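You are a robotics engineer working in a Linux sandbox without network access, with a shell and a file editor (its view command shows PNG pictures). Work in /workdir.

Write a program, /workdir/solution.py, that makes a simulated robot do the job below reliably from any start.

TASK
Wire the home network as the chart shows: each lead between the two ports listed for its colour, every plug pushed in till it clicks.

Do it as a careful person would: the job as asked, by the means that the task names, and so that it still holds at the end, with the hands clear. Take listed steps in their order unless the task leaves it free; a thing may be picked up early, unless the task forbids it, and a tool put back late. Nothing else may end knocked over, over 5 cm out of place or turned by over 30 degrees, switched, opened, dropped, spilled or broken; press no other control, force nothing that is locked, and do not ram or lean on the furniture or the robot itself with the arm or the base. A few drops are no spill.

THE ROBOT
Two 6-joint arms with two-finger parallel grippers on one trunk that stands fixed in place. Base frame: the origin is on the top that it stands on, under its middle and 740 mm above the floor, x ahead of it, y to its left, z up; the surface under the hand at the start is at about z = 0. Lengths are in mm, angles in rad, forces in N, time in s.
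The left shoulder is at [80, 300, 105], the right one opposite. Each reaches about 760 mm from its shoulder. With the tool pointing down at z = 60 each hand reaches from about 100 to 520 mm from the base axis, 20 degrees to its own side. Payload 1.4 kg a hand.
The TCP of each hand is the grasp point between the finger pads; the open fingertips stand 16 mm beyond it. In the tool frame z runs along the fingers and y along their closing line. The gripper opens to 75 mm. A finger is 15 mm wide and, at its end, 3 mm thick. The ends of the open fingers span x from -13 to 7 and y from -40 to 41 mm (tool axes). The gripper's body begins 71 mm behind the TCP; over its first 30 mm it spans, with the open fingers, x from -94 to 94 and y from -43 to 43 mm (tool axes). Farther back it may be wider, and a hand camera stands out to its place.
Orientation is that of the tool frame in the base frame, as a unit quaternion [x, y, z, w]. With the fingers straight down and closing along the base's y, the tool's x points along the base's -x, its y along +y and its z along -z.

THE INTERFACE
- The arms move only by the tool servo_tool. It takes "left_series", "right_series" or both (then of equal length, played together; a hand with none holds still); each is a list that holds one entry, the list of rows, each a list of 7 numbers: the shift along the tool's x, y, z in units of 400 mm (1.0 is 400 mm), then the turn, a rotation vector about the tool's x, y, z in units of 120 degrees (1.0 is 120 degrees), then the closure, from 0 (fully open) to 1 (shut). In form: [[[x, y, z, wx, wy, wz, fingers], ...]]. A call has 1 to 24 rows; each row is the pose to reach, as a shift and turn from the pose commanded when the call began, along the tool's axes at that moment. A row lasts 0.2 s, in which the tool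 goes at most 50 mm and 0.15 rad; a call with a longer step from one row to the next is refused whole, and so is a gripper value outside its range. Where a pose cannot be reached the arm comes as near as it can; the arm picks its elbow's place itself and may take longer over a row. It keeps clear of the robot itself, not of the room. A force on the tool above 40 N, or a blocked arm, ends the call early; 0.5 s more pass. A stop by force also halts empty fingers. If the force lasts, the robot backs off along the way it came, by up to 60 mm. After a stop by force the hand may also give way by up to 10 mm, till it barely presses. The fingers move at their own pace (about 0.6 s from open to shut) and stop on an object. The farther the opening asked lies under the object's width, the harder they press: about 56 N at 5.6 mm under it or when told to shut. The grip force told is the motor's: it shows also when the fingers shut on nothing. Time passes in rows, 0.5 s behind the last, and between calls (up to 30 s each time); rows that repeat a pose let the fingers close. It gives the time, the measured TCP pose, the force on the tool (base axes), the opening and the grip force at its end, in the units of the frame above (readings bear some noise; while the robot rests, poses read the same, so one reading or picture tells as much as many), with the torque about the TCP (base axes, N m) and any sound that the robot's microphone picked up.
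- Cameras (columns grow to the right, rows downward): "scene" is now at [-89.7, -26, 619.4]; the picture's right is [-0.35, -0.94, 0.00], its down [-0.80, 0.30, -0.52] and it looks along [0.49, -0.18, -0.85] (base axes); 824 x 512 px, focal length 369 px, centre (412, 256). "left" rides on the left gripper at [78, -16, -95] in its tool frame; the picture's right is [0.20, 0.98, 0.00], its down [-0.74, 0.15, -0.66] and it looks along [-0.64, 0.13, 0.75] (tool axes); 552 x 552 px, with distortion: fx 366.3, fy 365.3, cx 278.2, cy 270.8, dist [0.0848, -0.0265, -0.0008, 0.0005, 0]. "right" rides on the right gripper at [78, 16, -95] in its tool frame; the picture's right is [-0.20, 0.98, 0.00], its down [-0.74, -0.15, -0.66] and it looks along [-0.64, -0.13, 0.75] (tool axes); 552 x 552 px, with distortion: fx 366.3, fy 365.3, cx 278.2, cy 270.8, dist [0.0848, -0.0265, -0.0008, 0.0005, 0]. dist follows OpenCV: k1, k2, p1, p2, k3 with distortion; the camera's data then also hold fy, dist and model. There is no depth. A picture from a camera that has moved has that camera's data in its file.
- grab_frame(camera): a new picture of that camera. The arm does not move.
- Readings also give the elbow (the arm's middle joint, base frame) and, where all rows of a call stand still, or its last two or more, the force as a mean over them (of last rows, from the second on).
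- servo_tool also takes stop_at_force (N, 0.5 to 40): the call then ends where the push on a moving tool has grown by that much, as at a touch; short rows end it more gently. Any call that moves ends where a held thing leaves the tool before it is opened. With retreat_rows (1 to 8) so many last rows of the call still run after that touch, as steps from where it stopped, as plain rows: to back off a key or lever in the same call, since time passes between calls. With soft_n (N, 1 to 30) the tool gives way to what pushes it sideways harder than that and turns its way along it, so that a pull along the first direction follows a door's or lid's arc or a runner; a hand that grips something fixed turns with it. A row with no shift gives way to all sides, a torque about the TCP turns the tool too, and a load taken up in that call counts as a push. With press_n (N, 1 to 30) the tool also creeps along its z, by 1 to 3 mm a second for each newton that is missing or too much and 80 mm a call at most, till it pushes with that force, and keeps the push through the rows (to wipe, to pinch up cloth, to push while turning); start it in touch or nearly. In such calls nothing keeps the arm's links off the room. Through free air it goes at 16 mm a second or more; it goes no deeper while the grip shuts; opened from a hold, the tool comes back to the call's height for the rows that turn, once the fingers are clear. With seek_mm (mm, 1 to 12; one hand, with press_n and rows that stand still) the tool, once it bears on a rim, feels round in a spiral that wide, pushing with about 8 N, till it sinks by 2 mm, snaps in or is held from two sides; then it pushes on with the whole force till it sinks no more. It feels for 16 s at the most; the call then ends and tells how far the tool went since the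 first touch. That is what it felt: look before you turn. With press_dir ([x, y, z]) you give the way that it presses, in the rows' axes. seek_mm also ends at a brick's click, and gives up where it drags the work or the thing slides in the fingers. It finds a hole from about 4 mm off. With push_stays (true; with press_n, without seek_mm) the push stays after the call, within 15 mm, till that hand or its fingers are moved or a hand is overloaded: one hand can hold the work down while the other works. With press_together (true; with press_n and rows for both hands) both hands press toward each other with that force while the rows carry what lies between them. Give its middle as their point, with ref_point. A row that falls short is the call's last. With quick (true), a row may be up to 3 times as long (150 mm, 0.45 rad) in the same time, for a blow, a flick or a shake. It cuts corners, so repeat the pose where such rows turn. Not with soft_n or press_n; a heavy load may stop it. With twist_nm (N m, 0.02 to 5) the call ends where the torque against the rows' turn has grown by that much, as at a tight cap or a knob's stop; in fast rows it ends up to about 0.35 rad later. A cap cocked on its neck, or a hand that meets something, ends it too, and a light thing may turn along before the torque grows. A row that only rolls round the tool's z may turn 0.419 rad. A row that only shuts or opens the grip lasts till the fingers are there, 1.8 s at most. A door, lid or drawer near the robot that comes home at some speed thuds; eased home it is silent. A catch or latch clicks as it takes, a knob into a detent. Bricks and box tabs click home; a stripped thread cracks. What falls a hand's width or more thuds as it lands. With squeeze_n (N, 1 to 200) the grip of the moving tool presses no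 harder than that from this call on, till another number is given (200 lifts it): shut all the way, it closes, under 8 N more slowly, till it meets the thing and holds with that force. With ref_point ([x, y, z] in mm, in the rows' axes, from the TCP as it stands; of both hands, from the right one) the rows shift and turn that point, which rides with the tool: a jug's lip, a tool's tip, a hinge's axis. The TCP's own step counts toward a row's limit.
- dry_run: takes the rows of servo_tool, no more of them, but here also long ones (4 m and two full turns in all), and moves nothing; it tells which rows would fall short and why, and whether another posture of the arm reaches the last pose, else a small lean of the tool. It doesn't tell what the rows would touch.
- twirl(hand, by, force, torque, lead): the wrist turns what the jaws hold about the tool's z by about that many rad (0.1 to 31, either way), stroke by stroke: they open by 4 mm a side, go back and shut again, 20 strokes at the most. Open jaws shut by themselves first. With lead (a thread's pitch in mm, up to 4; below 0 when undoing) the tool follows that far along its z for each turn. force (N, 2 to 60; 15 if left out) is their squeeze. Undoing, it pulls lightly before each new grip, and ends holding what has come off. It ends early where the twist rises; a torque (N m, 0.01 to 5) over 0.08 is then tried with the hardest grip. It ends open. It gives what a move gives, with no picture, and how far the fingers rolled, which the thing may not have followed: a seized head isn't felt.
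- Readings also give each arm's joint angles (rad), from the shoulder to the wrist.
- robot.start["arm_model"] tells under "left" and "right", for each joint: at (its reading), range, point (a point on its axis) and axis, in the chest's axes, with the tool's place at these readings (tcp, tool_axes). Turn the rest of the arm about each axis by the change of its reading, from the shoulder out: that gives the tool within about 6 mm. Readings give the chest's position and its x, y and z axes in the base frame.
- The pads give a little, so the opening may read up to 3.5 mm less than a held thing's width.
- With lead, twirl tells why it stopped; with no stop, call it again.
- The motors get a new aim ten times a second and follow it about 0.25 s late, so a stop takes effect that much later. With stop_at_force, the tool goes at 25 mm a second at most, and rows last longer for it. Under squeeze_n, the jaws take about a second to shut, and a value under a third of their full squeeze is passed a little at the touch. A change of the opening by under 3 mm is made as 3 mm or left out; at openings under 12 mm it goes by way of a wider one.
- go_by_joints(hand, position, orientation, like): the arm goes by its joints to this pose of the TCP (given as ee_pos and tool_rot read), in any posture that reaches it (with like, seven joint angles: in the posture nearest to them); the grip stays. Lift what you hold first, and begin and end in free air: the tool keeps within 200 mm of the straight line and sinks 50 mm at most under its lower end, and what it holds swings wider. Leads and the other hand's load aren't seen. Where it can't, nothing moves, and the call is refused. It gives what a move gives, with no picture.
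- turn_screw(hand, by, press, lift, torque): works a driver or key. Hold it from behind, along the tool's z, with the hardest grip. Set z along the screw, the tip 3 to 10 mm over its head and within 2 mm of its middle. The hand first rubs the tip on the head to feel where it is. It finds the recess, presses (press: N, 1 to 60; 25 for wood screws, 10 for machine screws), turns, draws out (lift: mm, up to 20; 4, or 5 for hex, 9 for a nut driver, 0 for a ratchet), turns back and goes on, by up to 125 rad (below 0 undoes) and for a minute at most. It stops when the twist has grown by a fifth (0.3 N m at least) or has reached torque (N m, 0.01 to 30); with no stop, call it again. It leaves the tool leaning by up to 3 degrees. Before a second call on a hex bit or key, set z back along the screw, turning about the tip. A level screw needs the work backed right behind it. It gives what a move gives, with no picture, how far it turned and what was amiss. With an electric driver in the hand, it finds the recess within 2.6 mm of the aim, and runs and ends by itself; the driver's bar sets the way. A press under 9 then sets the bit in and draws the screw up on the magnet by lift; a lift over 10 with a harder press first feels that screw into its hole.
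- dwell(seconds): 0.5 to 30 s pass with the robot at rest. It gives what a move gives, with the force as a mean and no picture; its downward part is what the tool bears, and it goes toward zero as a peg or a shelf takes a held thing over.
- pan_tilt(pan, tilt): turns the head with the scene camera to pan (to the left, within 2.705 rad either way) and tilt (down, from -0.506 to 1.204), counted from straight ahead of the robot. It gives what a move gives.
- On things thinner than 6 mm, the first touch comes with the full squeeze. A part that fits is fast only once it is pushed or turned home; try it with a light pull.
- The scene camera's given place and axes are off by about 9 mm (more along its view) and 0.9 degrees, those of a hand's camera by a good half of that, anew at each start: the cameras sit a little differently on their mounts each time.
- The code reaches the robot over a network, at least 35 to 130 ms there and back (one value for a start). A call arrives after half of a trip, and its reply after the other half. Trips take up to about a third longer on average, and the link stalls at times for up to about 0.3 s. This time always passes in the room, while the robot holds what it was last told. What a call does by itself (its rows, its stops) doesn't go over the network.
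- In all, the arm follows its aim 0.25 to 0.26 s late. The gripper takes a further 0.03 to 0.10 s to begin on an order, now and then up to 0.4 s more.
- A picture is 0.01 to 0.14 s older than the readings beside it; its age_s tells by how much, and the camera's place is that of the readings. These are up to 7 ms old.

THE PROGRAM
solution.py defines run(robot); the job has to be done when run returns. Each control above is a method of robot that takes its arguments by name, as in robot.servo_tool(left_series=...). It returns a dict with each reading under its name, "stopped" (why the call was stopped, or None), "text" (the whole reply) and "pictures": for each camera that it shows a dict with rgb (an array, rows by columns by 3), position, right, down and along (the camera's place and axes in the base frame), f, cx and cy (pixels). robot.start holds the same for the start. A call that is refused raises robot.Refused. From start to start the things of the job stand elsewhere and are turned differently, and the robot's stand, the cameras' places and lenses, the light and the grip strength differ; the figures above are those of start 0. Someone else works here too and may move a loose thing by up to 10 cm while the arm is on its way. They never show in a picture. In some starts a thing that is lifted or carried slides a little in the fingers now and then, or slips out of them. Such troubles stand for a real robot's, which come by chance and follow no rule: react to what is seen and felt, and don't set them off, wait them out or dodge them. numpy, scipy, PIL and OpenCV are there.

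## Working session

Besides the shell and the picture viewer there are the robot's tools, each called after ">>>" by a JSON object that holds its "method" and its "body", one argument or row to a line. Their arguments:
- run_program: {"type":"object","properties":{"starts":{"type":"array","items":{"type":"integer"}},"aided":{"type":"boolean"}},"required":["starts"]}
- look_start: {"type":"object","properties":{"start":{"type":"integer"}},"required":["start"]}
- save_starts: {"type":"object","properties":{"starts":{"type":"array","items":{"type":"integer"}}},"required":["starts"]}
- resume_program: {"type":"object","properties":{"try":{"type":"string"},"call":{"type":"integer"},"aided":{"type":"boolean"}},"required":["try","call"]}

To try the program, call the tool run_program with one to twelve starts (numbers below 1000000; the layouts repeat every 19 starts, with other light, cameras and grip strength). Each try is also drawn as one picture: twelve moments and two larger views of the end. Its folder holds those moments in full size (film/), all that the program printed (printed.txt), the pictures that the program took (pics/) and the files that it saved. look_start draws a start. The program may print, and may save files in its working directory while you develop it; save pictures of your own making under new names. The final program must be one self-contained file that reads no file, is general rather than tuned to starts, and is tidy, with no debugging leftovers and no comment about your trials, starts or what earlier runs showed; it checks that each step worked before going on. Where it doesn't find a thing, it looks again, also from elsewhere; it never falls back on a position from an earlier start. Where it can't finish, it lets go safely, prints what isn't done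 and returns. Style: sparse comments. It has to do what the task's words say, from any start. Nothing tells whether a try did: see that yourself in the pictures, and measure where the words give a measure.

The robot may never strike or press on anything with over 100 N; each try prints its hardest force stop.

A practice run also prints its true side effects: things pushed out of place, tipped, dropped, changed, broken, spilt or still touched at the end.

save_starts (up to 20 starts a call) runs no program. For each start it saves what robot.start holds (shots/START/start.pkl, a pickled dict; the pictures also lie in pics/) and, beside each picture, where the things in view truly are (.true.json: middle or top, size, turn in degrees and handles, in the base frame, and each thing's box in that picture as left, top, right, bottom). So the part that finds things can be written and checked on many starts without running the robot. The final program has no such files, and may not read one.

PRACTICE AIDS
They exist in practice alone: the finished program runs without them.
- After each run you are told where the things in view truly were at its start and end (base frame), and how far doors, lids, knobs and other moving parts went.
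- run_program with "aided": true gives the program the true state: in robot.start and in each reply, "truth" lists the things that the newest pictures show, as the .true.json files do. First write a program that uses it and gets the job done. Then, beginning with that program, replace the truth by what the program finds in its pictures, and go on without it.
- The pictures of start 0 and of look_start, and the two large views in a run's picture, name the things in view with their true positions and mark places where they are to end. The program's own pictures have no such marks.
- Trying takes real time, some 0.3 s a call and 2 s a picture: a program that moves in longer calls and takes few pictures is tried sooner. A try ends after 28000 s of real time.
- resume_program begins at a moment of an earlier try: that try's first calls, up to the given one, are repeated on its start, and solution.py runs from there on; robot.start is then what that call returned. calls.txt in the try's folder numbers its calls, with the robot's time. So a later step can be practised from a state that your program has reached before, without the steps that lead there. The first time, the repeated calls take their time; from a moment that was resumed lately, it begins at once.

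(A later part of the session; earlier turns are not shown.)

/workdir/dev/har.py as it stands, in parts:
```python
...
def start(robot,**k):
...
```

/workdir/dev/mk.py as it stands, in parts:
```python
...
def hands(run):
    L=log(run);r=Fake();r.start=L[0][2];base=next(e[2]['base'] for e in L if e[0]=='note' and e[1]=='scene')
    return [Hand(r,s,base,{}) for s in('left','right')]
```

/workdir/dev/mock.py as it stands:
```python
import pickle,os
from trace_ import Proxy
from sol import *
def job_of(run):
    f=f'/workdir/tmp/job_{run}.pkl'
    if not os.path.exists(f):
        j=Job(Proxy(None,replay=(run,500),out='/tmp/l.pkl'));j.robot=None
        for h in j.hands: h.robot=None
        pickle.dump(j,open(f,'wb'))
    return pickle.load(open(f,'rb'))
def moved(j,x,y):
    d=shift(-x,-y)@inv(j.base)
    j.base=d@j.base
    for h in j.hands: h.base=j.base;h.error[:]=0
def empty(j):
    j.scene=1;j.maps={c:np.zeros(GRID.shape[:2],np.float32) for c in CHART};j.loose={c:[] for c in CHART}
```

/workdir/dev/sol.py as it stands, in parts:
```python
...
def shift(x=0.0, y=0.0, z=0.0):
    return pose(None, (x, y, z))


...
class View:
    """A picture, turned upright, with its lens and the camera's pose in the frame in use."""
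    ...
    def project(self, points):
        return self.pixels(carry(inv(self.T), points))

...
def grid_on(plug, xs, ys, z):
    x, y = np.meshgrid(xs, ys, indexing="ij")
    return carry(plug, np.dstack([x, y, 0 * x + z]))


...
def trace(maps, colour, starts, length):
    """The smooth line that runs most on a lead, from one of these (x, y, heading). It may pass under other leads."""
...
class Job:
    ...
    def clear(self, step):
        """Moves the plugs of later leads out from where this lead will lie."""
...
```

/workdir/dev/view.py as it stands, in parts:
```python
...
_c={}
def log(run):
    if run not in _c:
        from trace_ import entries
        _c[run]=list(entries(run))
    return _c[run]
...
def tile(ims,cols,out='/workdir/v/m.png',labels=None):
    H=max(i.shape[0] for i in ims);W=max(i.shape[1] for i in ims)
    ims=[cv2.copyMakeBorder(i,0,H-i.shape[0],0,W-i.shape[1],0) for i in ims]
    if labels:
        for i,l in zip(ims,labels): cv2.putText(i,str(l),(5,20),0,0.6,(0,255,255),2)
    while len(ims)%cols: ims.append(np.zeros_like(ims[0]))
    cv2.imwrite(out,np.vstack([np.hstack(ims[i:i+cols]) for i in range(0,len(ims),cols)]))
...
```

View /workdir/v/m.png

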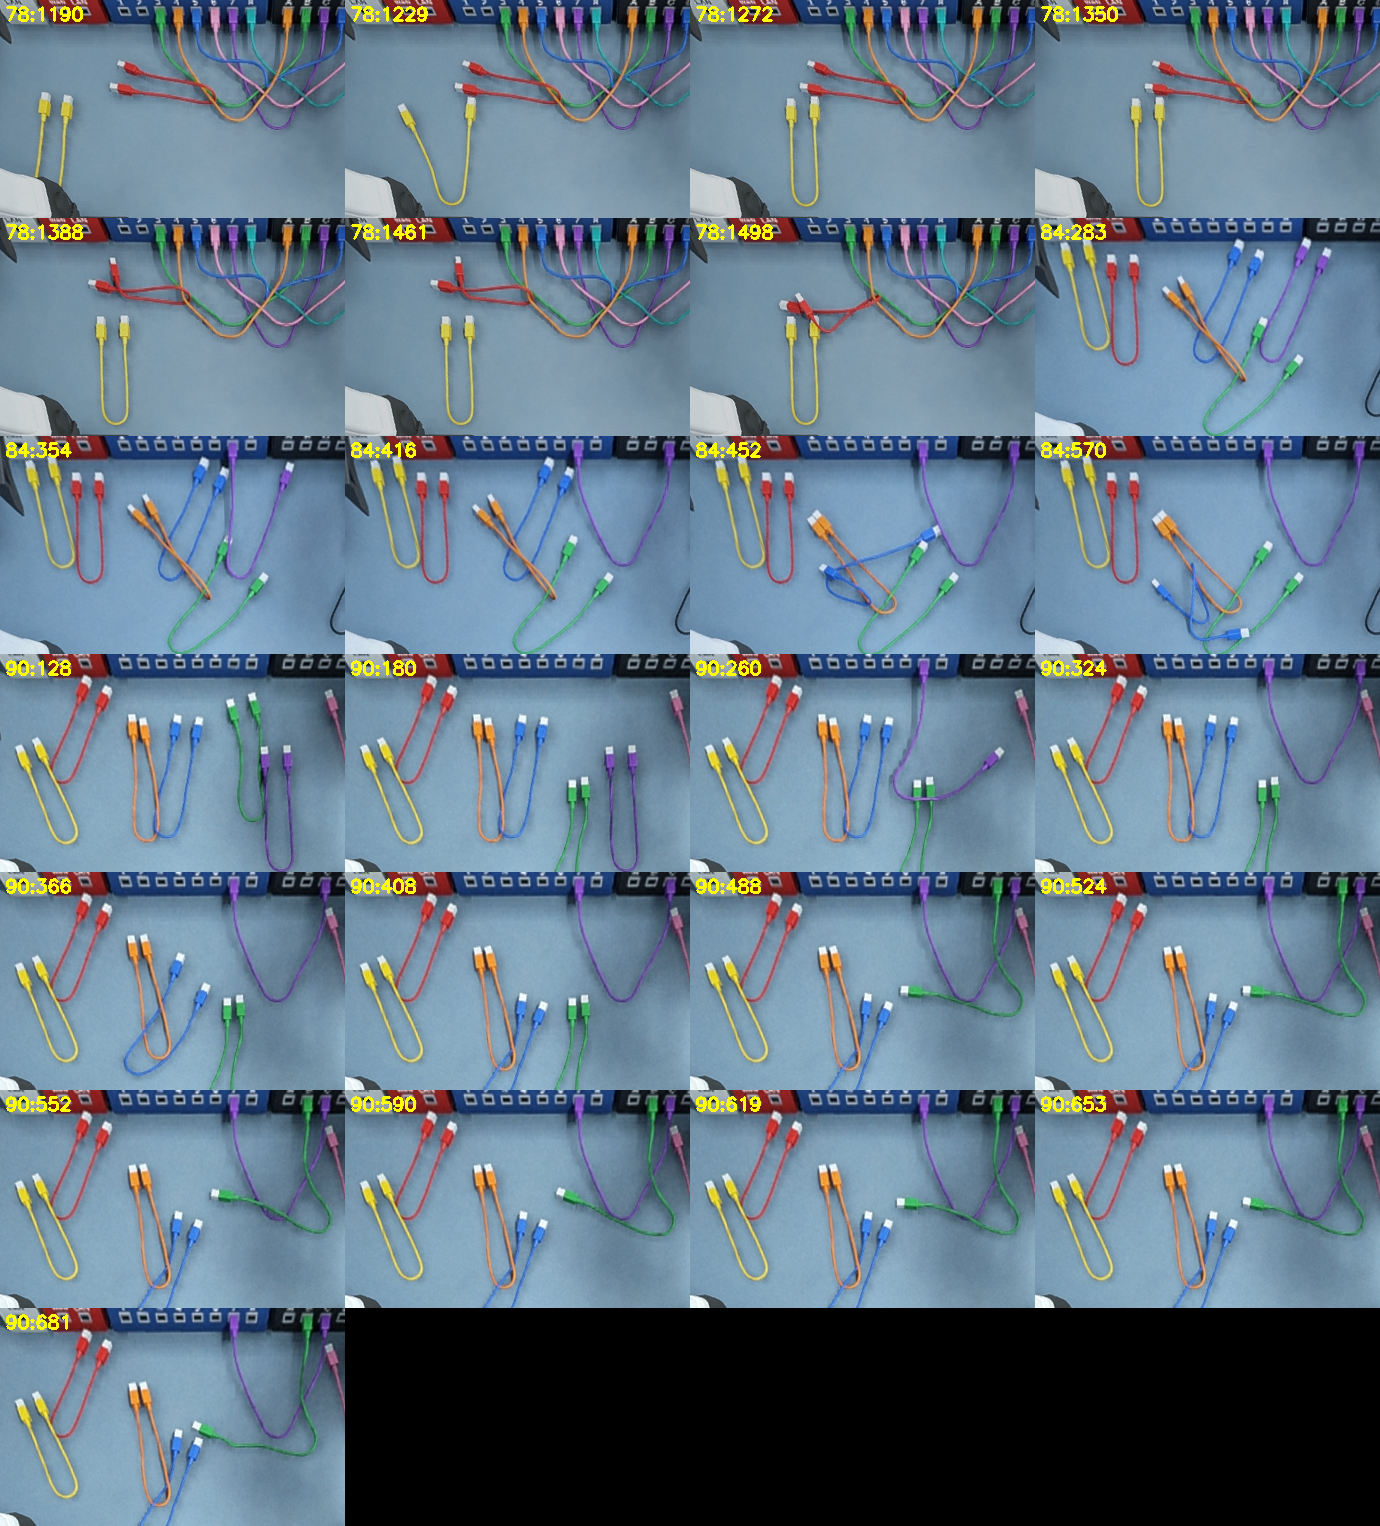

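```bash
cd /workdir/dev && cat pf.py; grep -n -A14 "^ 501 " ../runs/041_start90/trace.txt | cut -c1-150; df -h /workdir | tail -1; du -sh ../runs/041_start90
```

```text
# python3 pf.py cols size RUN:k:k ... : the last hand picture at or before k, cropped, with the last fit on it (env H half size, G gamma)
from view import *
import view
from sol import *
cols,size=int(sys.argv[1]),int(sys.argv[2]);ims=[];lab=[];H=int(os.environ.get('H',130));G=float(os.environ.get('G',1))
for a in sys.argv[3:]:
    run,*ks=a.split(':');run=run if '_' in run else os.environ.get('R',sorted(glob.glob('/workdir/runs/*'))[-1].split('/')[-1][:3])+'_start'+run;L=log(run)
    for k in map(int,ks):
        while L[k][0]!='grab_frame' or L[k][1]['camera']=='scene': k-=1
        v=View(pic(run,k));F=[e[2] for e in L[k:k+300] if e[0]=='plug' and e[1]==k];F=[f for f in F if f.get('final')] or F
        cx=276+(-6 if L[k][1]['camera']=='left' else 6);cy=min(340,552-H);s=size/2/H;cx=min(max(cx,H),552-H)
        im=crop(np.uint8(255*(v.rgb[...,::-1]/255)**G),cx-H,cy-H,2*H,2*H,s)
        if F and not os.environ.get('N'):
            f=F[-1];v.T=f['T'];sh=shape_of(f['colour'])
            for box in(sh.nose_box,sh.body_box):
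                p=(v.project(carry(f['P'],corners(box)))-(cx-H,cy-H)+0.5)*s
                for i,j in((1,3),(3,7),(7,5),(5,1),(0,1),(2,3),(0,2)): cv2.line(im,tuple(np.int32(p[i]*16)),tuple(np.int32(p[j]*16)),(0,255,255),1,cv2.LINE_AA,4)
        ims.append(im);lab.append(f'{run[9:]}:{k}')
    view._c.clear()
tile(ims,cols,labels=lab)
129: 501  330   pick L green <-173.6 -39.4 7.4 | 85 -1 0> (0.14,-0.44) False
130- 503  336      align L -> None 
131- 508  336    fingers -> (3,False,0.75,33.30,5.50) 
132- 509  340    table 0.8 -> 0.3
133- 511  340    look L False -> . NOT PLACED
134- 512  340    latch_up -> 0.43 
135- 515  345    shut L 4 -> None w 13.7 z 1.3
136- 517  347    shut L 20 -> None w 13.4 z 1.3
137- 520  347    refit L -> (<-162.9 -41.3 7.9 | 58 -1 0>,0.77) held <27.0 -0.3 17.9 | -0 -23 -0>
138- 520  347    latch_up -> 0.57 
139- 520  347   pick -> 2 
140- 522  350   turn_over green <-173.6 -39.4 7.4 | 85 -1 0> None 2
141- 525  350    overview  -> None k=524
142- 525  350    pick R green <-173.6 -39.4 7.4 | 85 -1 0> (0.14,0.00) False
143- 531  350     fingers -> (3,False,0.00,24.80,5.46) 
/dev/vda        252G  9.8G   72G  13% /
358M	../runs/041_start90
```

```bash
cd /workdir/dev && cat > lat.py <<'EOF'
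# collects the pictures of each pick with their fits: tmp/lat/RUN.pkl
from view import *
import view,re
os.makedirs('/workdir/tmp/lat',exist_ok=True)
for d in sorted(sum([glob.glob(f'/workdir/runs/{r}_start*') for r in sys.argv[1:]],[])):
    run=d.split('/')[-1];L=log(run);out=[];cur=None
    def shot(k):
        while L[k][0]!='grab_frame': k-=1
        F=[e[2] for e in L[k:k+40] if e[0]=='plug' and e[1]==k];F=[f for f in F if f.get('final')] or F
        p=list(L[k][2]['pictures'].values())[0]
        return dict(k=k,pic=p,fits=F,side=L[k][1]['camera'])
    for l in open(d+'/trace.txt'):
        w=l.split()
        if len(w)<4 or not w[0].isdigit(): continue
        k=int(w[0])
        if w[2] in('pick','retake') and w[3] in 'LR':
            cur=dict(run=run,k=k,colour=w[4] if w[2]=='pick' else cur['colour'],shots=[],scores=[],lie=None,ok=None,line=l,port=None);out.append(cur)
        elif cur is None: continue
        elif w[2]=='fingers' and 'MIS' not in l: cur['hover']=shot(k)
        elif w[2]=='latch_up': cur['shots'].append(shot(k));cur['scores'].append(float(w[4]))
        elif w[2]=='shut': cur.setdefault('w',[]).append(float(w[-3]))
        elif w[2] in('pick','retake') and w[3]=='->': cur['lie']=int(w[4])
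        elif w[2]=='refit' and cur['lie'] is not None and cur['port'] is None: cur['port']=shot(k)
        elif w[2]=='rock' and 'snap' in l: cur['ok']=True
        elif w[2]=='plug_in' and 'MISHAP' in l: cur['ok']=False;cur=None
        elif w[2] in('lay','roll','mend'): cur=None
    pickle.dump([c for c in out if c['shots']],open(f'/workdir/tmp/lat/{run}.pkl','wb'));view._c.clear()
EOF
python3 lat.py 040 041 && cat > latv.py <<'EOF'
from view import *
from sol import *
def load(): return sum([pickle.load(open(f,'rb')) for f in sorted(glob.glob('/workdir/tmp/lat/*'))],[])
def vw(s):
    v=View({**s['pic'],'rgb':cv2.imdecode(s['pic']['rgb'],1)});f=s['fits'][-1];v.T=f['T'];return v,f['P']
def rect(s,st=0.2):
    v,P=vw(s);uv=v.project(grid_on(P,np.arange(4,-42,-st),np.arange(10,-10,-st),6)).astype(np.float32)
    return np.clip(cv2.remap(v.rgb,uv,None,cv2.INTER_CUBIC),0,255)[...,::-1].astype(np.uint8)
if __name__=='__main__':
    D=[c for c in load() if c['colour']!='black' and len(c['shots'])==2]
    print(len(D),sum(c['ok']==True for c in D),np.sort([sum(c['scores']) for c in D if c['ok']])[:20])
    S=[c for c in D if c['lie']==2 and c['run']!='040_start3']+[c for c in D if c['ok']==False]+[c for c in D if c['ok']][::14]
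    tile([rect(c['shots'][1]) for c in S],14,labels=[c['run'][9:]+':%d'%c['k'] for c in S])
    print([(c['run'][9:],c['k'],c['lie'],c['ok'],round(sum(c['scores']),1)) for c in S])
EOF
python3 latv.py
```

```text
427 148 [2.6  2.66 3.21 3.32 3.35 3.67 3.68 3.7  3.74 3.76 3.81 3.81 3.91 3.93
 3.98 4.14 4.23 4.25 4.32 4.41]
[('77', 1997, 2, None, 1.4), ('77', 3413, 2, None, 1.0), ('78', 3537, 2, None, 1.4), ('79', 2405, 2, None, 1.8), ('79', 2432, 2, None, 1.4), ('79', 2548, 2, None, 1.4), ('79', 2648, 2, None, 0.7), ('79', 2689, 2, None, 1.6), ('79', 2712, 2, None, 1.2), ('82', 1624, 2, None, 0.4), ('82', 1648, 2, None, 0.8), ('83', 763, 2, None, 1.2), ('83', 796, 2, None, 1.2), ('84', 532, 2, None, 0.7), ('86', 2188, 2, None, 1.2), ('86', 3485, 2, None, 1.3), ('88', 1475, 2, None, 1.7), ('89', 2484, 2, None, 1.4), ('89', 2625, 2, None, 1.0), ('90', 501, 2, None, 1.0), ('90', 525, 2, None, 1.1), ('90', 564, 2, None, 1.4), ('90', 591, 2, None, 1.8), ('90', 631, 2, None, 1.1), ('90', 654, 2, None, 1.3), ('91', 2498, 2, None, 0.3), ('77', 845, 0, False, 5.9), ('78', 800, 0, False, 5.6), ('78', 1121, 0, False, 2.6), ('79', 1261, 0, False, 7.6), ('79', 1391, 0, False, 4.9), ('79', 1645, 0, False, 7.4), ('79', 1890, 0, False, 7.3), ('79', 2156, 0, False, 7.3), ('86', 546, 0, False, 4.2), ('86', 710, 0, False, 7.6), ('86', 2313, 0, False, 3.3), ('88', 837, 0, False, 4.9), ('88', 1669, 0, False, 8.0), ('89', 1351, 0, False, 3.6), ('89', 2339, 0, False, 5.0), ('90', 2152, 0, False, 2.2), ('91', 2633, 0, False, 5.3), ('91', 2716, 0, False, 4.6), ('13', 282, 0, True, 6.1), ('76', 653, 0, True, 6.3), ('78', 323, 0, True, 6.3), ('79', 731, 0, True, 5.8), ('82', 607, 0, True, 7.7), ('83', 288, 0, True, 3.8), ('83', 1850, 0, True, 8.0), ('86', 2525, 0, True, 3.7), ('88', 2023, 0, True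, 8.0), ('89', 1071, 0, True, 6.4), ('90', 861, 0, True, 7.4)]
```

View /workdir/v/m.png

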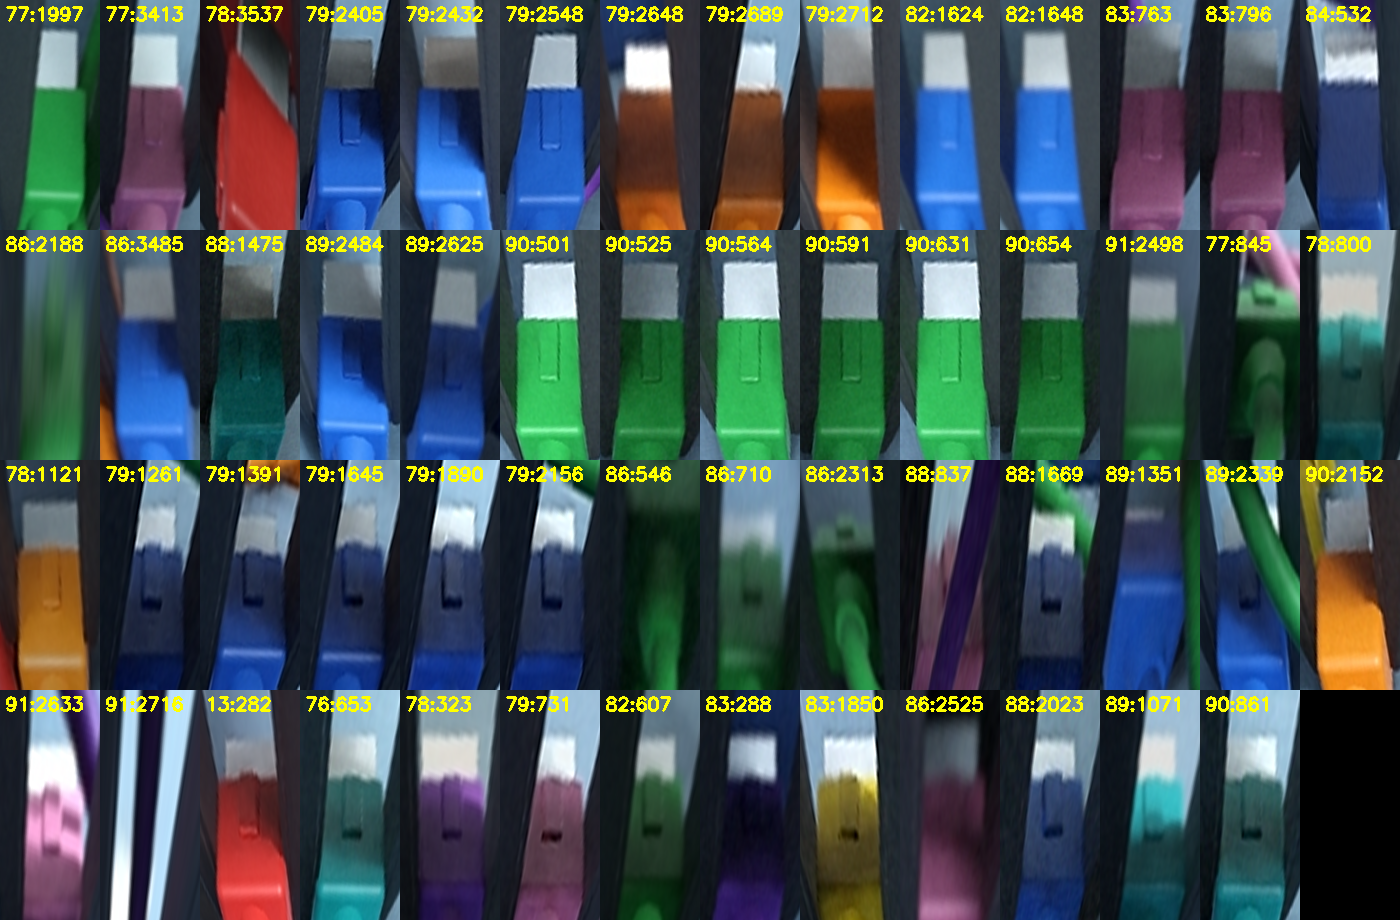

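```bash
cd /workdir/dev && cat mis.sh; awk '$1>=1261 && $1<=1325' ../runs/041_start79/trace.txt | cut -c1-130 | grep -v "rock\|latch"; for s in 76 77 78 79 82 83 84 86 88 89 90 91; do awk -v s=$s '/ refit /{r=$0} / gauge /{g=$0} /offset/{o=$0} /plug_in MISHAP/{sub(/.*\| [-0-9 ]*>,/,"",r); sub(/.*held/,"",g); sub(/.*->/,"",o); print s,$1,$6,$7,r,g,o; g="";o=""}' ../runs/041_start$s/trace.txt; done
```

```text
# sh dev/mis.sh NNN : innermost mishaps per start
for d in /workdir/runs/$1_*; do echo "${d##*start}: $(awk '/MISHAP/{if(!p){s=$0;sub(/^ *[0-9]+ +[0-9]+ +/,"",s);sub(/ MISHAP/,":",s);print s};p=1;next}{p=0}' $d/trace.txt | sort | uniq -c | sort -rn | awk '{$1=$1};1' | tr '\n' ';') LANDED $(grep -c LANDED $d/trace.txt) moves $(grep -c ' lay [LR]' $d/trace.txt)"; done
1261  870   pick R blue <-177.8 8.7 15.5 | 1 -8 -2> (0.52,0.00) False
1267  870    fingers -> (3,False,0.00,24.80,5.46) 
1274  883    shut R 4 -> None w 13.9 z 6.2
1276  886    shut R 20 -> None w 13.7 z 6.2
1279  886    refit R -> (<-179.0 8.8 21.9 | 3 -7 0>,0.72) held <32.1 -0.4 13.4 | 0 -3 0>
1279  886   pick -> 0 
1281  891   plug_in R panel D
1286  891    refit R -> (<-17.8 -265.9 42.3 | 0 0 0>,0.64) held <32.1 -0.5 13.4 | -0 -3 0>
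1289  891     offset R panel D -> [-2.08 -0.21 13.90] 
1290  898    gauge R panel D -> None held <34.8 -0.9 12.6 | -0 -3 0>
1293  898    offset R panel D -> [-1.58 0.82 -1.08] 
1296  904    offset R panel D -> [-1.33 0.79 -0.98] 
1299  904    offset R panel D -> [-1.34 -0.72 -0.31] 
1302  912    offset R panel D -> [-1.11 -0.67 -0.19] 
1305  912    offset R panel D -> [-1.12 -1.01 2.06] 
1308  919    offset R panel D -> [-0.97 -1.06 2.17] 
1311  919    offset R panel D -> [-0.94 0.10 -1.72] 
1314  926    offset R panel D -> [-0.73 0.02 -1.63] 
1317  926    offset R panel D -> [-0.82 1.26 -0.40] 
1320  933    offset R panel D -> [-0.54 1.08 -0.44] 
1323  933    offset R panel D -> [-0.60 -0.21 0.80] 
77 873 plug has 0.11) held <32.4 -0.3 8.5 | -0 0 0>  <35.0 -0.2 5.2 | -0 -3 -0>  [7.96 -0.13 -0.56] 
78 877 plug missed 0.56) held <29.2 0.1 8.3 | -0 -8 0>  <32.5 -0.1 7.1 | -0 -8 0>  [0.07 1.52 -1.22] 
78 1165 arm was 0.95) held <30.7 1.3 -4.0 | 3 -2 -0>  <33.8 1.6 -5.3 | 3 -2 -0>  [11.10 0.53 1.65] 
79 1338 plug missed 0.64) held <32.1 -0.5 13.4 | -0 -3 0>  <34.8 -0.9 12.6 | -0 -3 0>  [-0.02 -0.41 -2.15] 
79 1475 plug missed 0.88) held <30.1 -0.5 11.3 | 1 -5 -0>  <31.4 -0.7 10.8 | 1 -5 -0>  [3.75 -0.44 9.40] 
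79 1730 plug missed 0.73) held <31.4 -0.2 12.0 | 1 -4 -0>  <39.4 -1.3 9.3 | 1 -4 -0>  [4.29 0.18 -2.05] 
79 1976 plug missed 0.68) held <24.2 -0.2 13.7 | 0 -2 0>  <24.8 -0.3 13.5 | 0 -2 0>  [0.88 -0.71 -3.10] 
79 2243 plug missed 0.62) held <27.3 -0.6 12.6 | 0 -1 0>  <26.5 -0.5 12.8 | 0 -1 0>  [2.58 -0.20 -0.28] 
82 1306 plug has 0.13) held <26.0 0.1 9.7 | -0 -2 0>  <35.6 -0.4 5.0 | -1 -2 -0>  [11.79 -1.78 -1.66] 
84 6086 arm was 0.87) held <21.8 1.2 -1.7 | -0 3 -0>  <32.5 0.4 -6.7 | -0 3 -0>  [6.48 1.11 2.11] 
84 6631 plug has 0.19) held <26.4 0.2 7.5 | -0 1 -0>  
86 580 plug has 0.22) held <30.0 0.6 1.3 | 0 0 -0>  <38.6 -0.2 4.7 | -1 -3 0>  [5.22 -0.15 0.60] 
86 795 plug missed 0.70) held <33.3 0.5 14.6 | 1 -2 0>  <37.5 0.2 13.5 | 1 -2 0>  [2.20 -0.13 -2.33] 
86 2341 plug has 0.14) held <28.9 -0.1 9.2 | 0 -0 -0>  <32.0 -0.6 16.4 | 0 -1 -0>  [4.75 0.16 1.28] 
86 2926 plug has 0.25) held <26.6 0.3 6.3 | -0 1 -0>  <39.0 -0.1 4.8 | 0 -3 -0>  [12.12 -1.64 -1.06] 
86 3034 plug has 0.28) held <27.6 0.3 5.6 | -0 -1 0>  
88 879 plug missed 0.72) held <27.5 0.1 2.4 | 1 9 0>  <27.5 0.1 2.4 | 1 9 0>  [0.33 20.83 2.64] 
88 1155 plug missed 0.77) held <27.2 0.1 9.5 | -0 -10 0>  <30.4 -0.3 8.5 | -0 -10 0>  [0.07 1.95 -2.40] 
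88 1356 click  0.60) held <22.9 0.0 -4.1 | -0 1 0>  <25.1 -0.2 -5.0 | -0 1 0>  [3.60 0.02 -0.83] 
88 1747 plug missed 0.38) held <34.1 -0.4 12.9 | 0 -3 0>  <38.7 -1.0 11.7 | 0 -3 0>  [2.84 0.37 -0.77] 
89 1407 plug has 0.56) held <24.0 -0.3 -2.5 | 1 16 0>  <32.6 -0.1 2.2 | -0 8 0>  [5.61 -0.03 -0.06] 
89 2444 click  0.45) held <26.4 0.2 3.7 | -1 -1 -0>  <25.3 0.1 4.1 | -1 -1 -0>  [5.04 -2.70 -0.34] 
90 978 click  0.59) held <22.2 0.1 9.7 | 0 -7 0>  <29.9 -0.7 7.1 | 0 -7 0>  [8.42 -0.28 2.27] 
90 1027 plug has 0.25) held <29.4 -0.1 5.2 | -0 0 0>  
90 1091 plug has 0.16) held <26.2 0.3 2.7 | -0 -1 -0>  
90 2211 plug slipped 0.92) held <31.9 -0.1 1.5 | -3 -6 1>  <21.5 -1.1 5.5 | -3 -6 1>  [4.24 2.21 -0.96] 
91 2686 plug missed 0.77) held <33.7 0.2 3.2 | -1 1 -0>  <40.9 -0.4 0.7 | -1 1 -0>  [0.71 8.21 -1.52] 
91 2792 plug missed 0.52) held <37.0 0.4 6.5 | -1 -7 -0>  <44.8 -0.2 4.0 | -1 -7 -0>  [15.41 -0.20 4.37] 
```

```bash
cd /workdir/dev && R=041 H=150 python3 pf.py 4 345 79:1267:1279:1286:1293 88:1677:1700 86:716:745 78:830:840 91:2665:2745 82:1306 86:2926 90:1027 84:6631
```

```text
(no output)
```

View /workdir/v/m.png

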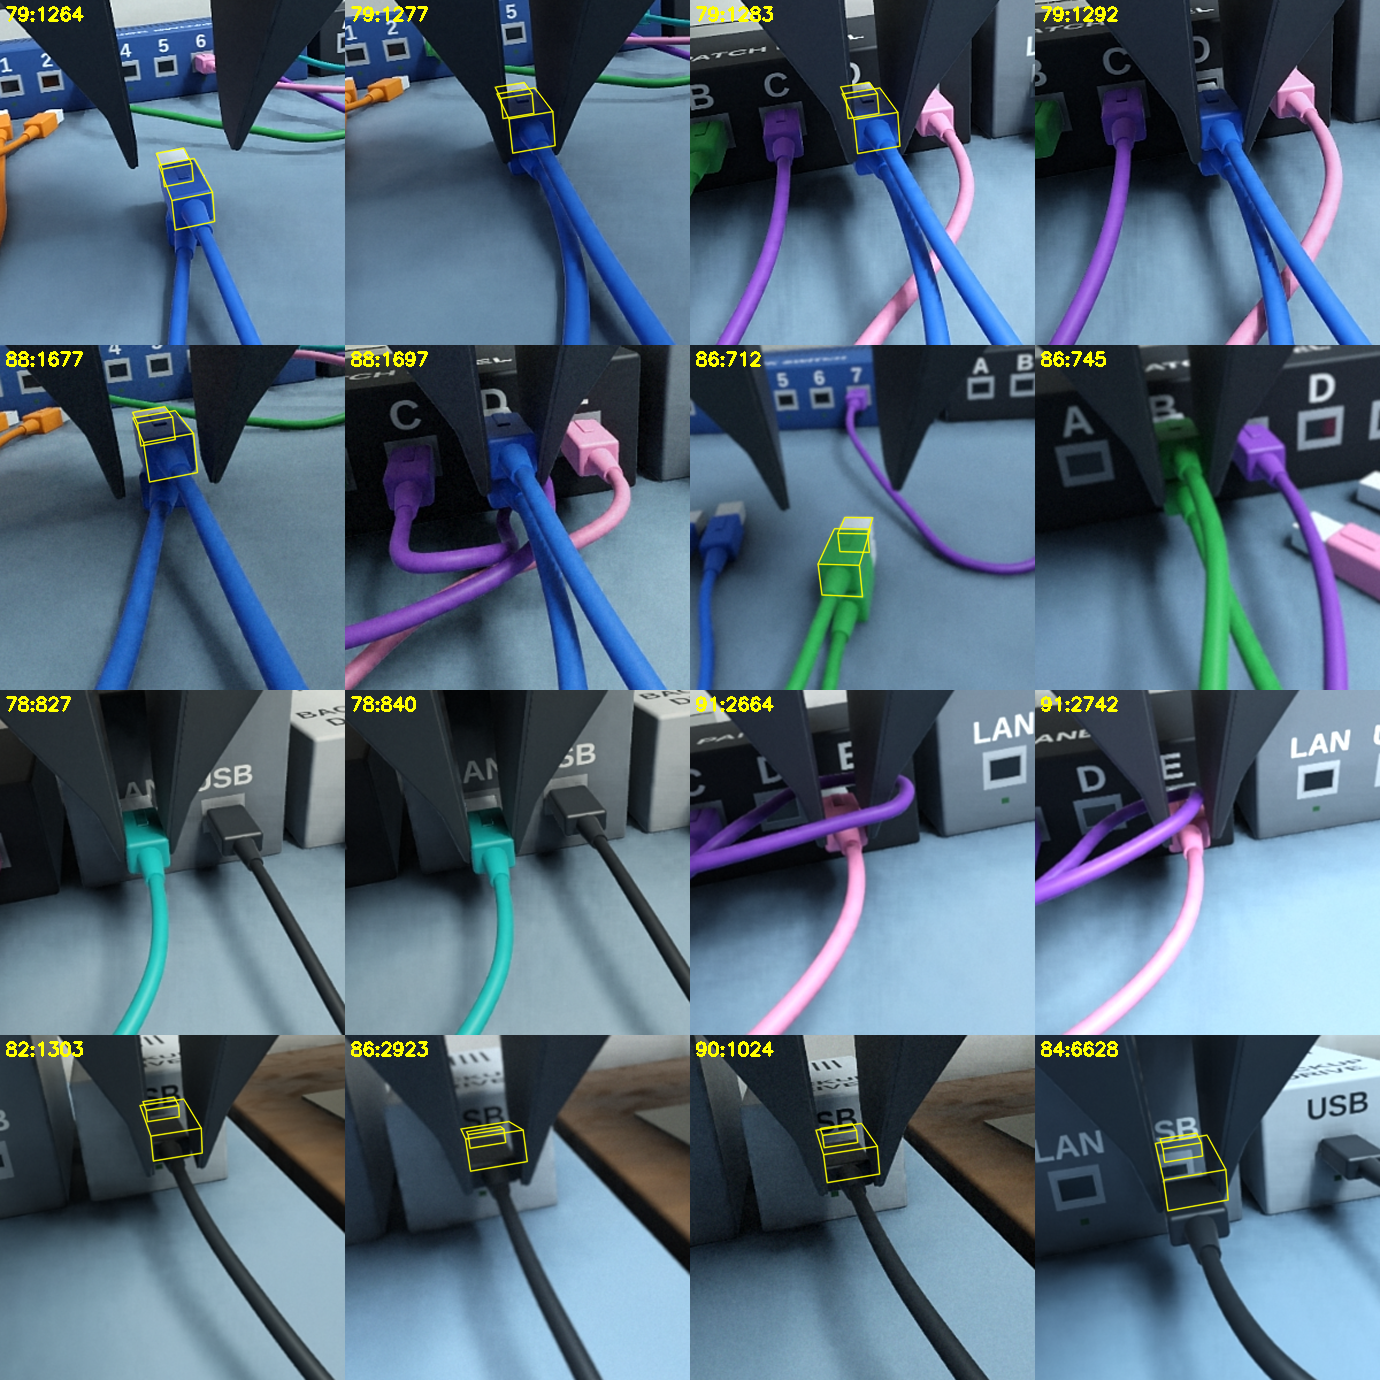

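```bash
cd /workdir/dev && ls ../shots | tr '\n' ' '; cat > lay19.py <<'EOF'
from view import *
from sol import *
O={0:(504,1),1:(407,42),2:(445,107),3:(503,39),4:(410,146),5:(434,45),6:(441,135),7:(434,47),8:(490,113),9:(453,33),10:(457,47),11:(492,99),12:(505,85),13:(457,53),14:(484,58),15:(493,11),16:(493,58),17:(449,39),18:(494,98)}
ims=[];s=0.5
x,y=np.meshgrid(np.arange(30,-360,-1/s),np.arange(380,-540,-1/s),indexing='ij')
for k in range(19):
    v=View(pickle.load(open(f'/workdir/shots/{k}/start.pkl','rb'))['pictures']['scene']);v.T=shift(-O[k][0],-O[k][1])@v.told
    uv=v.project(np.dstack([x,y,0*x+4])).astype(np.float32)
    ims.append(np.clip(cv2.remap(v.rgb,uv,None,cv2.INTER_CUBIC),0,255)[...,::-1].astype(np.uint8))
tile(ims,3,labels=list(map(str,range(19))))
EOF
python3 lay19.py
```

```text
0 1 10 11 12 13 14 15 16 17 18 2 3 4 5 6 7 8 9 
```

View /workdir/v/m.png

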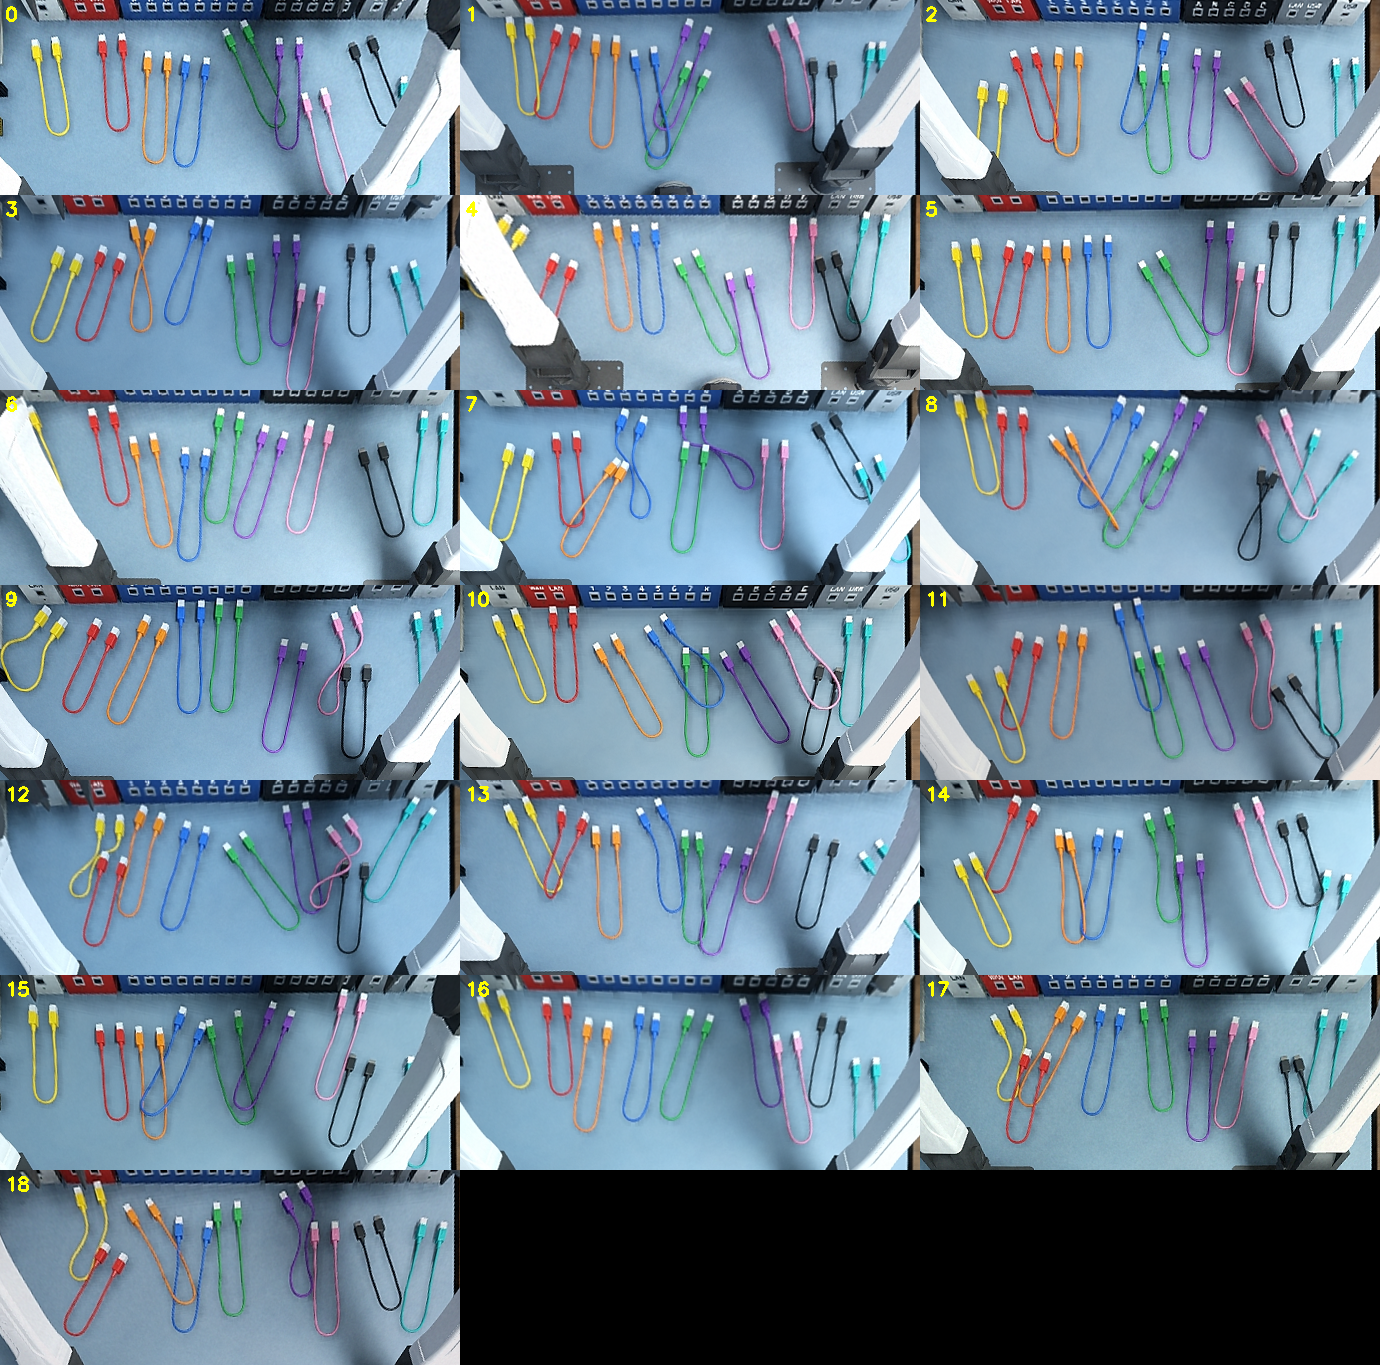

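```bash
cd /workdir && cat src/e_kin.py src/c_fingers.py; sed -n 60,150p src/a_geom.py; cd dev; python3 -c "
from mock import *
j=job_of('040_start3');c=j.hands[0].chain
print(c.limits.T,c.at,c.points)"
```

```text
# ---------------------------------------------------------------- kinematics

JOINTS = [0, 1, 3, 4, 5, 6]


class Chain:
    def __init__(self, model, chest):
        self.at = np.array(model["at"])[JOINTS]
        self.points = np.array(model["point"])[JOINTS] + chest
        self.axes = unit(np.array(model["axis"])[JOINTS])
        self.limits = np.array(model["range"])[JOINTS]
        self.tool = pose(Rotation.from_matrix(np.array(model["tool_axes"]).T).as_matrix(), model["tcp"] + chest)

    def forward(self, q):
        """The tool's pose and the Jacobian at the TCP."""
        T, axes, points = np.eye(4), [], []
        for axis, point, angle in zip(self.axes, self.points, q - self.at):
            axes.append(T[:3, :3] @ axis)
            points.append(carry(T, point))
            rot = cv2.Rodrigues(axis * angle)[0]
            T = T @ pose(rot, point - rot @ point)
        T = T @ self.tool
        axes = np.array(axes)
        return T, np.vstack([np.cross(axes, T[:3, 3] - np.array(points)).T, axes.T])

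    def inverse(self, T, q, zeros):
        """The joint angles for a pose, and how far they fall short of it."""
        scale = np.array([1, 1, 1, 60, 60, 60.0])
        for _ in range(50):
            now, J = self.forward(q + zeros)
            miss = scale * np.r_[T[:3, 3] - now[:3, 3], Rotation.from_matrix(T[:3, :3] @ now[:3, :3].T).as_rotvec()]
            if np.linalg.norm(miss) < 0.01:
                break
            J = J * scale[:, None]
            step = np.linalg.solve(J.T @ J + 20 * np.eye(6), J.T @ miss)
            J = J * (q != np.where(step < 0, *self.limits.T))
            step = np.linalg.solve(J.T @ J + 20 * np.eye(6), J.T @ miss)
            if np.abs(step).max() < 1e-5:
                break
            q = np.clip(q + step * min(1, 0.4 / np.abs(step).max()), *self.limits.T)
        return q, np.linalg.norm(miss)


# ---------------------------------------------------------------- the fingers in the hand's picture

def finger_points(side, width, points):
    """Tool-frame points from (x, distance outward of the pad, z)."""
    return np.array([(x, side * (width / 2 + t), z) for x, t, z in points], float)


def finger_outline(width):
    o = Outline()
    for s in (-1, 1):
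        near, far, knee, root, corner, ridge, top = finger_points(s, width, [
            (5, 0, 16), (-5, 0, 16), (-16, 0, 4.6), (-45.7, 0, -38), (5, 2.8, 16), (7.1, 6.4, -13.1), (7.6, 19.3, -45)])
        o.line(near, far, (0, 0, 1), 0, 6)
        o.line(far, knee, (-1, 0, 0), 0, 8)
        o.line(knee, root, (-1, 0, 0), 0, 10)
        o.line(near, corner, (1, 0, 1), 0, 4)
        o.line(corner, ridge, (0, s, 0), 0, 10)
        o.line(ridge, top, (0, s, 0), 0, 10)
    return o.array()


def finger_response(view, uv, kind):
    return slope(np.log(sample(view.rgb, uv).max(-1) + 25)) / 0.05


def fit_mount(view, width, told):
    """The camera's pose in the tool frame, by the open fingers, and the share of edges that fit."""
    edges = finger_outline(width)
    dv, du = np.gradient(cv2.GaussianBlur(np.log(view.rgb.max(-1) + 25), (0, 0), 1.5))
    gradient = np.dstack([du, dv])
    moves = np.mgrid[-44:45, -44:45].reshape(2, -1).T
    best = (-np.inf, None)
    for depth in range(-15, 16, 3):
        T = shift(0, 0, depth) @ inv(told)
        uv, normal = across(view, T, edges)
        score = np.tanh(10 * (sample(gradient, uv + moves[:, None]) * normal).sum(-1)).sum(1)
        if score.max() > best[0]:
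            best = (score.max(), shift(*moves[score.argmax()] * T[2, 3] / view.focal) @ T)
    T, _, edges, good = fit_outline(view, best[1], lambda T: edges, finger_response, inv(told),
                                    [6, 6, 6, 0.01, 0.01, 0.01], [6, 4, 3, 2, 1.5], told)
    return inv(T), good.mean()


def hide_fingers(view, mount, width, both=True):
    """Marks what the hand hides. Of a thing between the fingers, only the camera's side is hidden."""
    view.hidden[:] = 0
    view.hidden[:100] = 1
    lower = [(5, 0.2, 16), (-5, 0.2, 16), (5, 2.8, 16), (-5, 2.8, 16), (-16, 0.2, 4.6)]
    middle = [(7.1, 0.9, -13.1), (7.1, 6.4, -13.1), (-28.3, 0, -13.1), (-28.3, 4, -13.1)]
    upper = [(8, 1.5, -45), (7.6, 19.3, -45), (-50, 0, -45), (-50, 15, -45)]
    root = [(10, 0, -71), (10, 28, -71), (-60, 0, -71), (-60, 28, -71)]
    for s in (-1, 1) if both else (np.sign(mount[1, 3]),):
        for part in (lower + middle, middle + upper, upper + root):
            view.hide(carry(inv(mount), finger_points(s, width, part)))

def shift(x=0.0, y=0.0, z=0.0):
    return pose(None, (x, y, z))


def twist(v):
    """The pose of a six-vector: shift, then rotation vector."""
    return pose(cv2.Rodrigues(np.asarray(v[3:6], float))[0], v[:3])


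def untwist(T):
    return np.r_[T[:3, 3], Rotation.from_matrix(T[:3, :3]).as_rotvec()]


def turn(yaw=0.0, pitch=0.0, roll=0.0):
    return pose(Rotation.from_euler("ZYX", [yaw, pitch, roll]).as_matrix())


def angles(T):
    return Rotation.from_matrix(T[:3, :3]).as_euler("ZYX")


def inv(T):
    return pose(T[:3, :3].T, -T[:3, :3].T @ T[:3, 3])


def carry(T, points):
    return np.asarray(points, float) @ T[:3, :3].T + T[:3, 3]


def wrap(a):
    return (a + np.pi) % (2 * np.pi) - np.pi


def sample(image, uv):
    flat = np.asarray(uv, np.float32).reshape(-1, uv.shape[-2], 2)
    out = cv2.remap(image, flat, None, cv2.INTER_LINEAR, borderMode=cv2.BORDER_REPLICATE)
    return out.reshape(uv.shape[:-1] + image.shape[2:])


class View:
    """A picture, turned upright, with its lens and the camera's pose in the frame in use."""

    def __init__(self, picture):
        self.rgb = np.asarray(picture["rgb"])
        self.size = np.array(self.rgb.shape[1::-1])
        self.focal = np.array([picture["f"], picture.get("fy", picture["f"])], float)
        self.centre = np.array([picture["cx"], picture["cy"]], float)
        self.dist = np.array(picture.get("dist", np.zeros(5)), float)
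        axes = np.array([picture["right"], picture["down"], picture["along"]], float).T
        self.on_hand = "dist" in picture
        if self.on_hand:
            self.rgb = self.rgb[::-1, ::-1]
            self.centre = self.size - 1 - self.centre
            self.dist = self.dist * [1, 1, -1, -1, 1]
            axes = axes * [-1, -1, 1]
        self.rgb = np.ascontiguousarray(self.rgb, np.float32)
        self.told = pose(Rotation.from_matrix(axes).as_matrix(), picture["position"])
        self.T = self.told
        self.hidden = np.zeros(self.rgb.shape[:2], np.uint8)

    def pixels(self, X):
        depth = np.maximum(X[..., 2], 1.0)
        x, y = X[..., 0] / depth, X[..., 1] / depth
        k1, k2, p1, p2, k3 = self.dist
        r2 = np.minimum(x * x + y * y, 1.6)
        gain = 1 + r2 * (k1 + r2 * (k2 + r2 * k3))
        u = x * gain + 2 * p1 * x * y + p2 * (r2 + 2 * x * x)
        v = y * gain + 2 * p2 * x * y + p1 * (r2 + 2 * y * y)
        return np.stack([u, v], -1) * self.focal + self.centre

    def project(self, points):
        return self.pixels(carry(inv(self.T), points))

    def on_plane(self, uv, z):
        K = np.array([[self.focal[0], 0, self.centre[0]], [0, self.focal[1], self.centre[1]], [0, 0, 1]])
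        xy = cv2.undistortPoints(np.asarray(uv, float).reshape(-1, 1, 2), K, self.dist)[:, 0]
        rays = np.c_[xy, np.ones(len(xy))] @ self.T[:3, :3].T
        return self.T[:3, 3] + rays * ((z - self.T[2, 3]) / np.minimum(rays[:, 2], -1e-3))[:, None]

    def shows(self, uv, margin=3):
        inside = ((uv > margin) & (uv < self.size - 1 - margin)).all(-1)
        at = np.clip(np.round(uv), 0, self.size - 1).astype(int)
        return inside & (self.hidden[at[..., 1], at[..., 0]] == 0)

    def hide(self, X):
        """Marks what lies behind the hull of these points, given in the camera's frame."""
        if X[:, 2].min() > 10:
            hull = cv2.convexHull(np.round(np.clip(self.pixels(X), -4000, 4000)).astype(np.int32))
            cv2.fillConvexPoly(self.hidden, hull, 1)
            cv2.polylines(self.hidden, [hull], True, 1, 2)
[[-2.58 -1.54  0.03 -1.54  0.03 -2.06]
 [ 3.02  2.06  3.05  1.54  3.11  2.06]] [0.01 0.44 1.33 1.38 1.56 0.02] [[ 60.  300.   64.3]
 [ 80.  299.8 105.2]
 [193.1 298.5 343.8]
 [445.1 295.7 353.5]
 [483.5 295.3 278.9]
 [443.5 295.3 244.2]]
```

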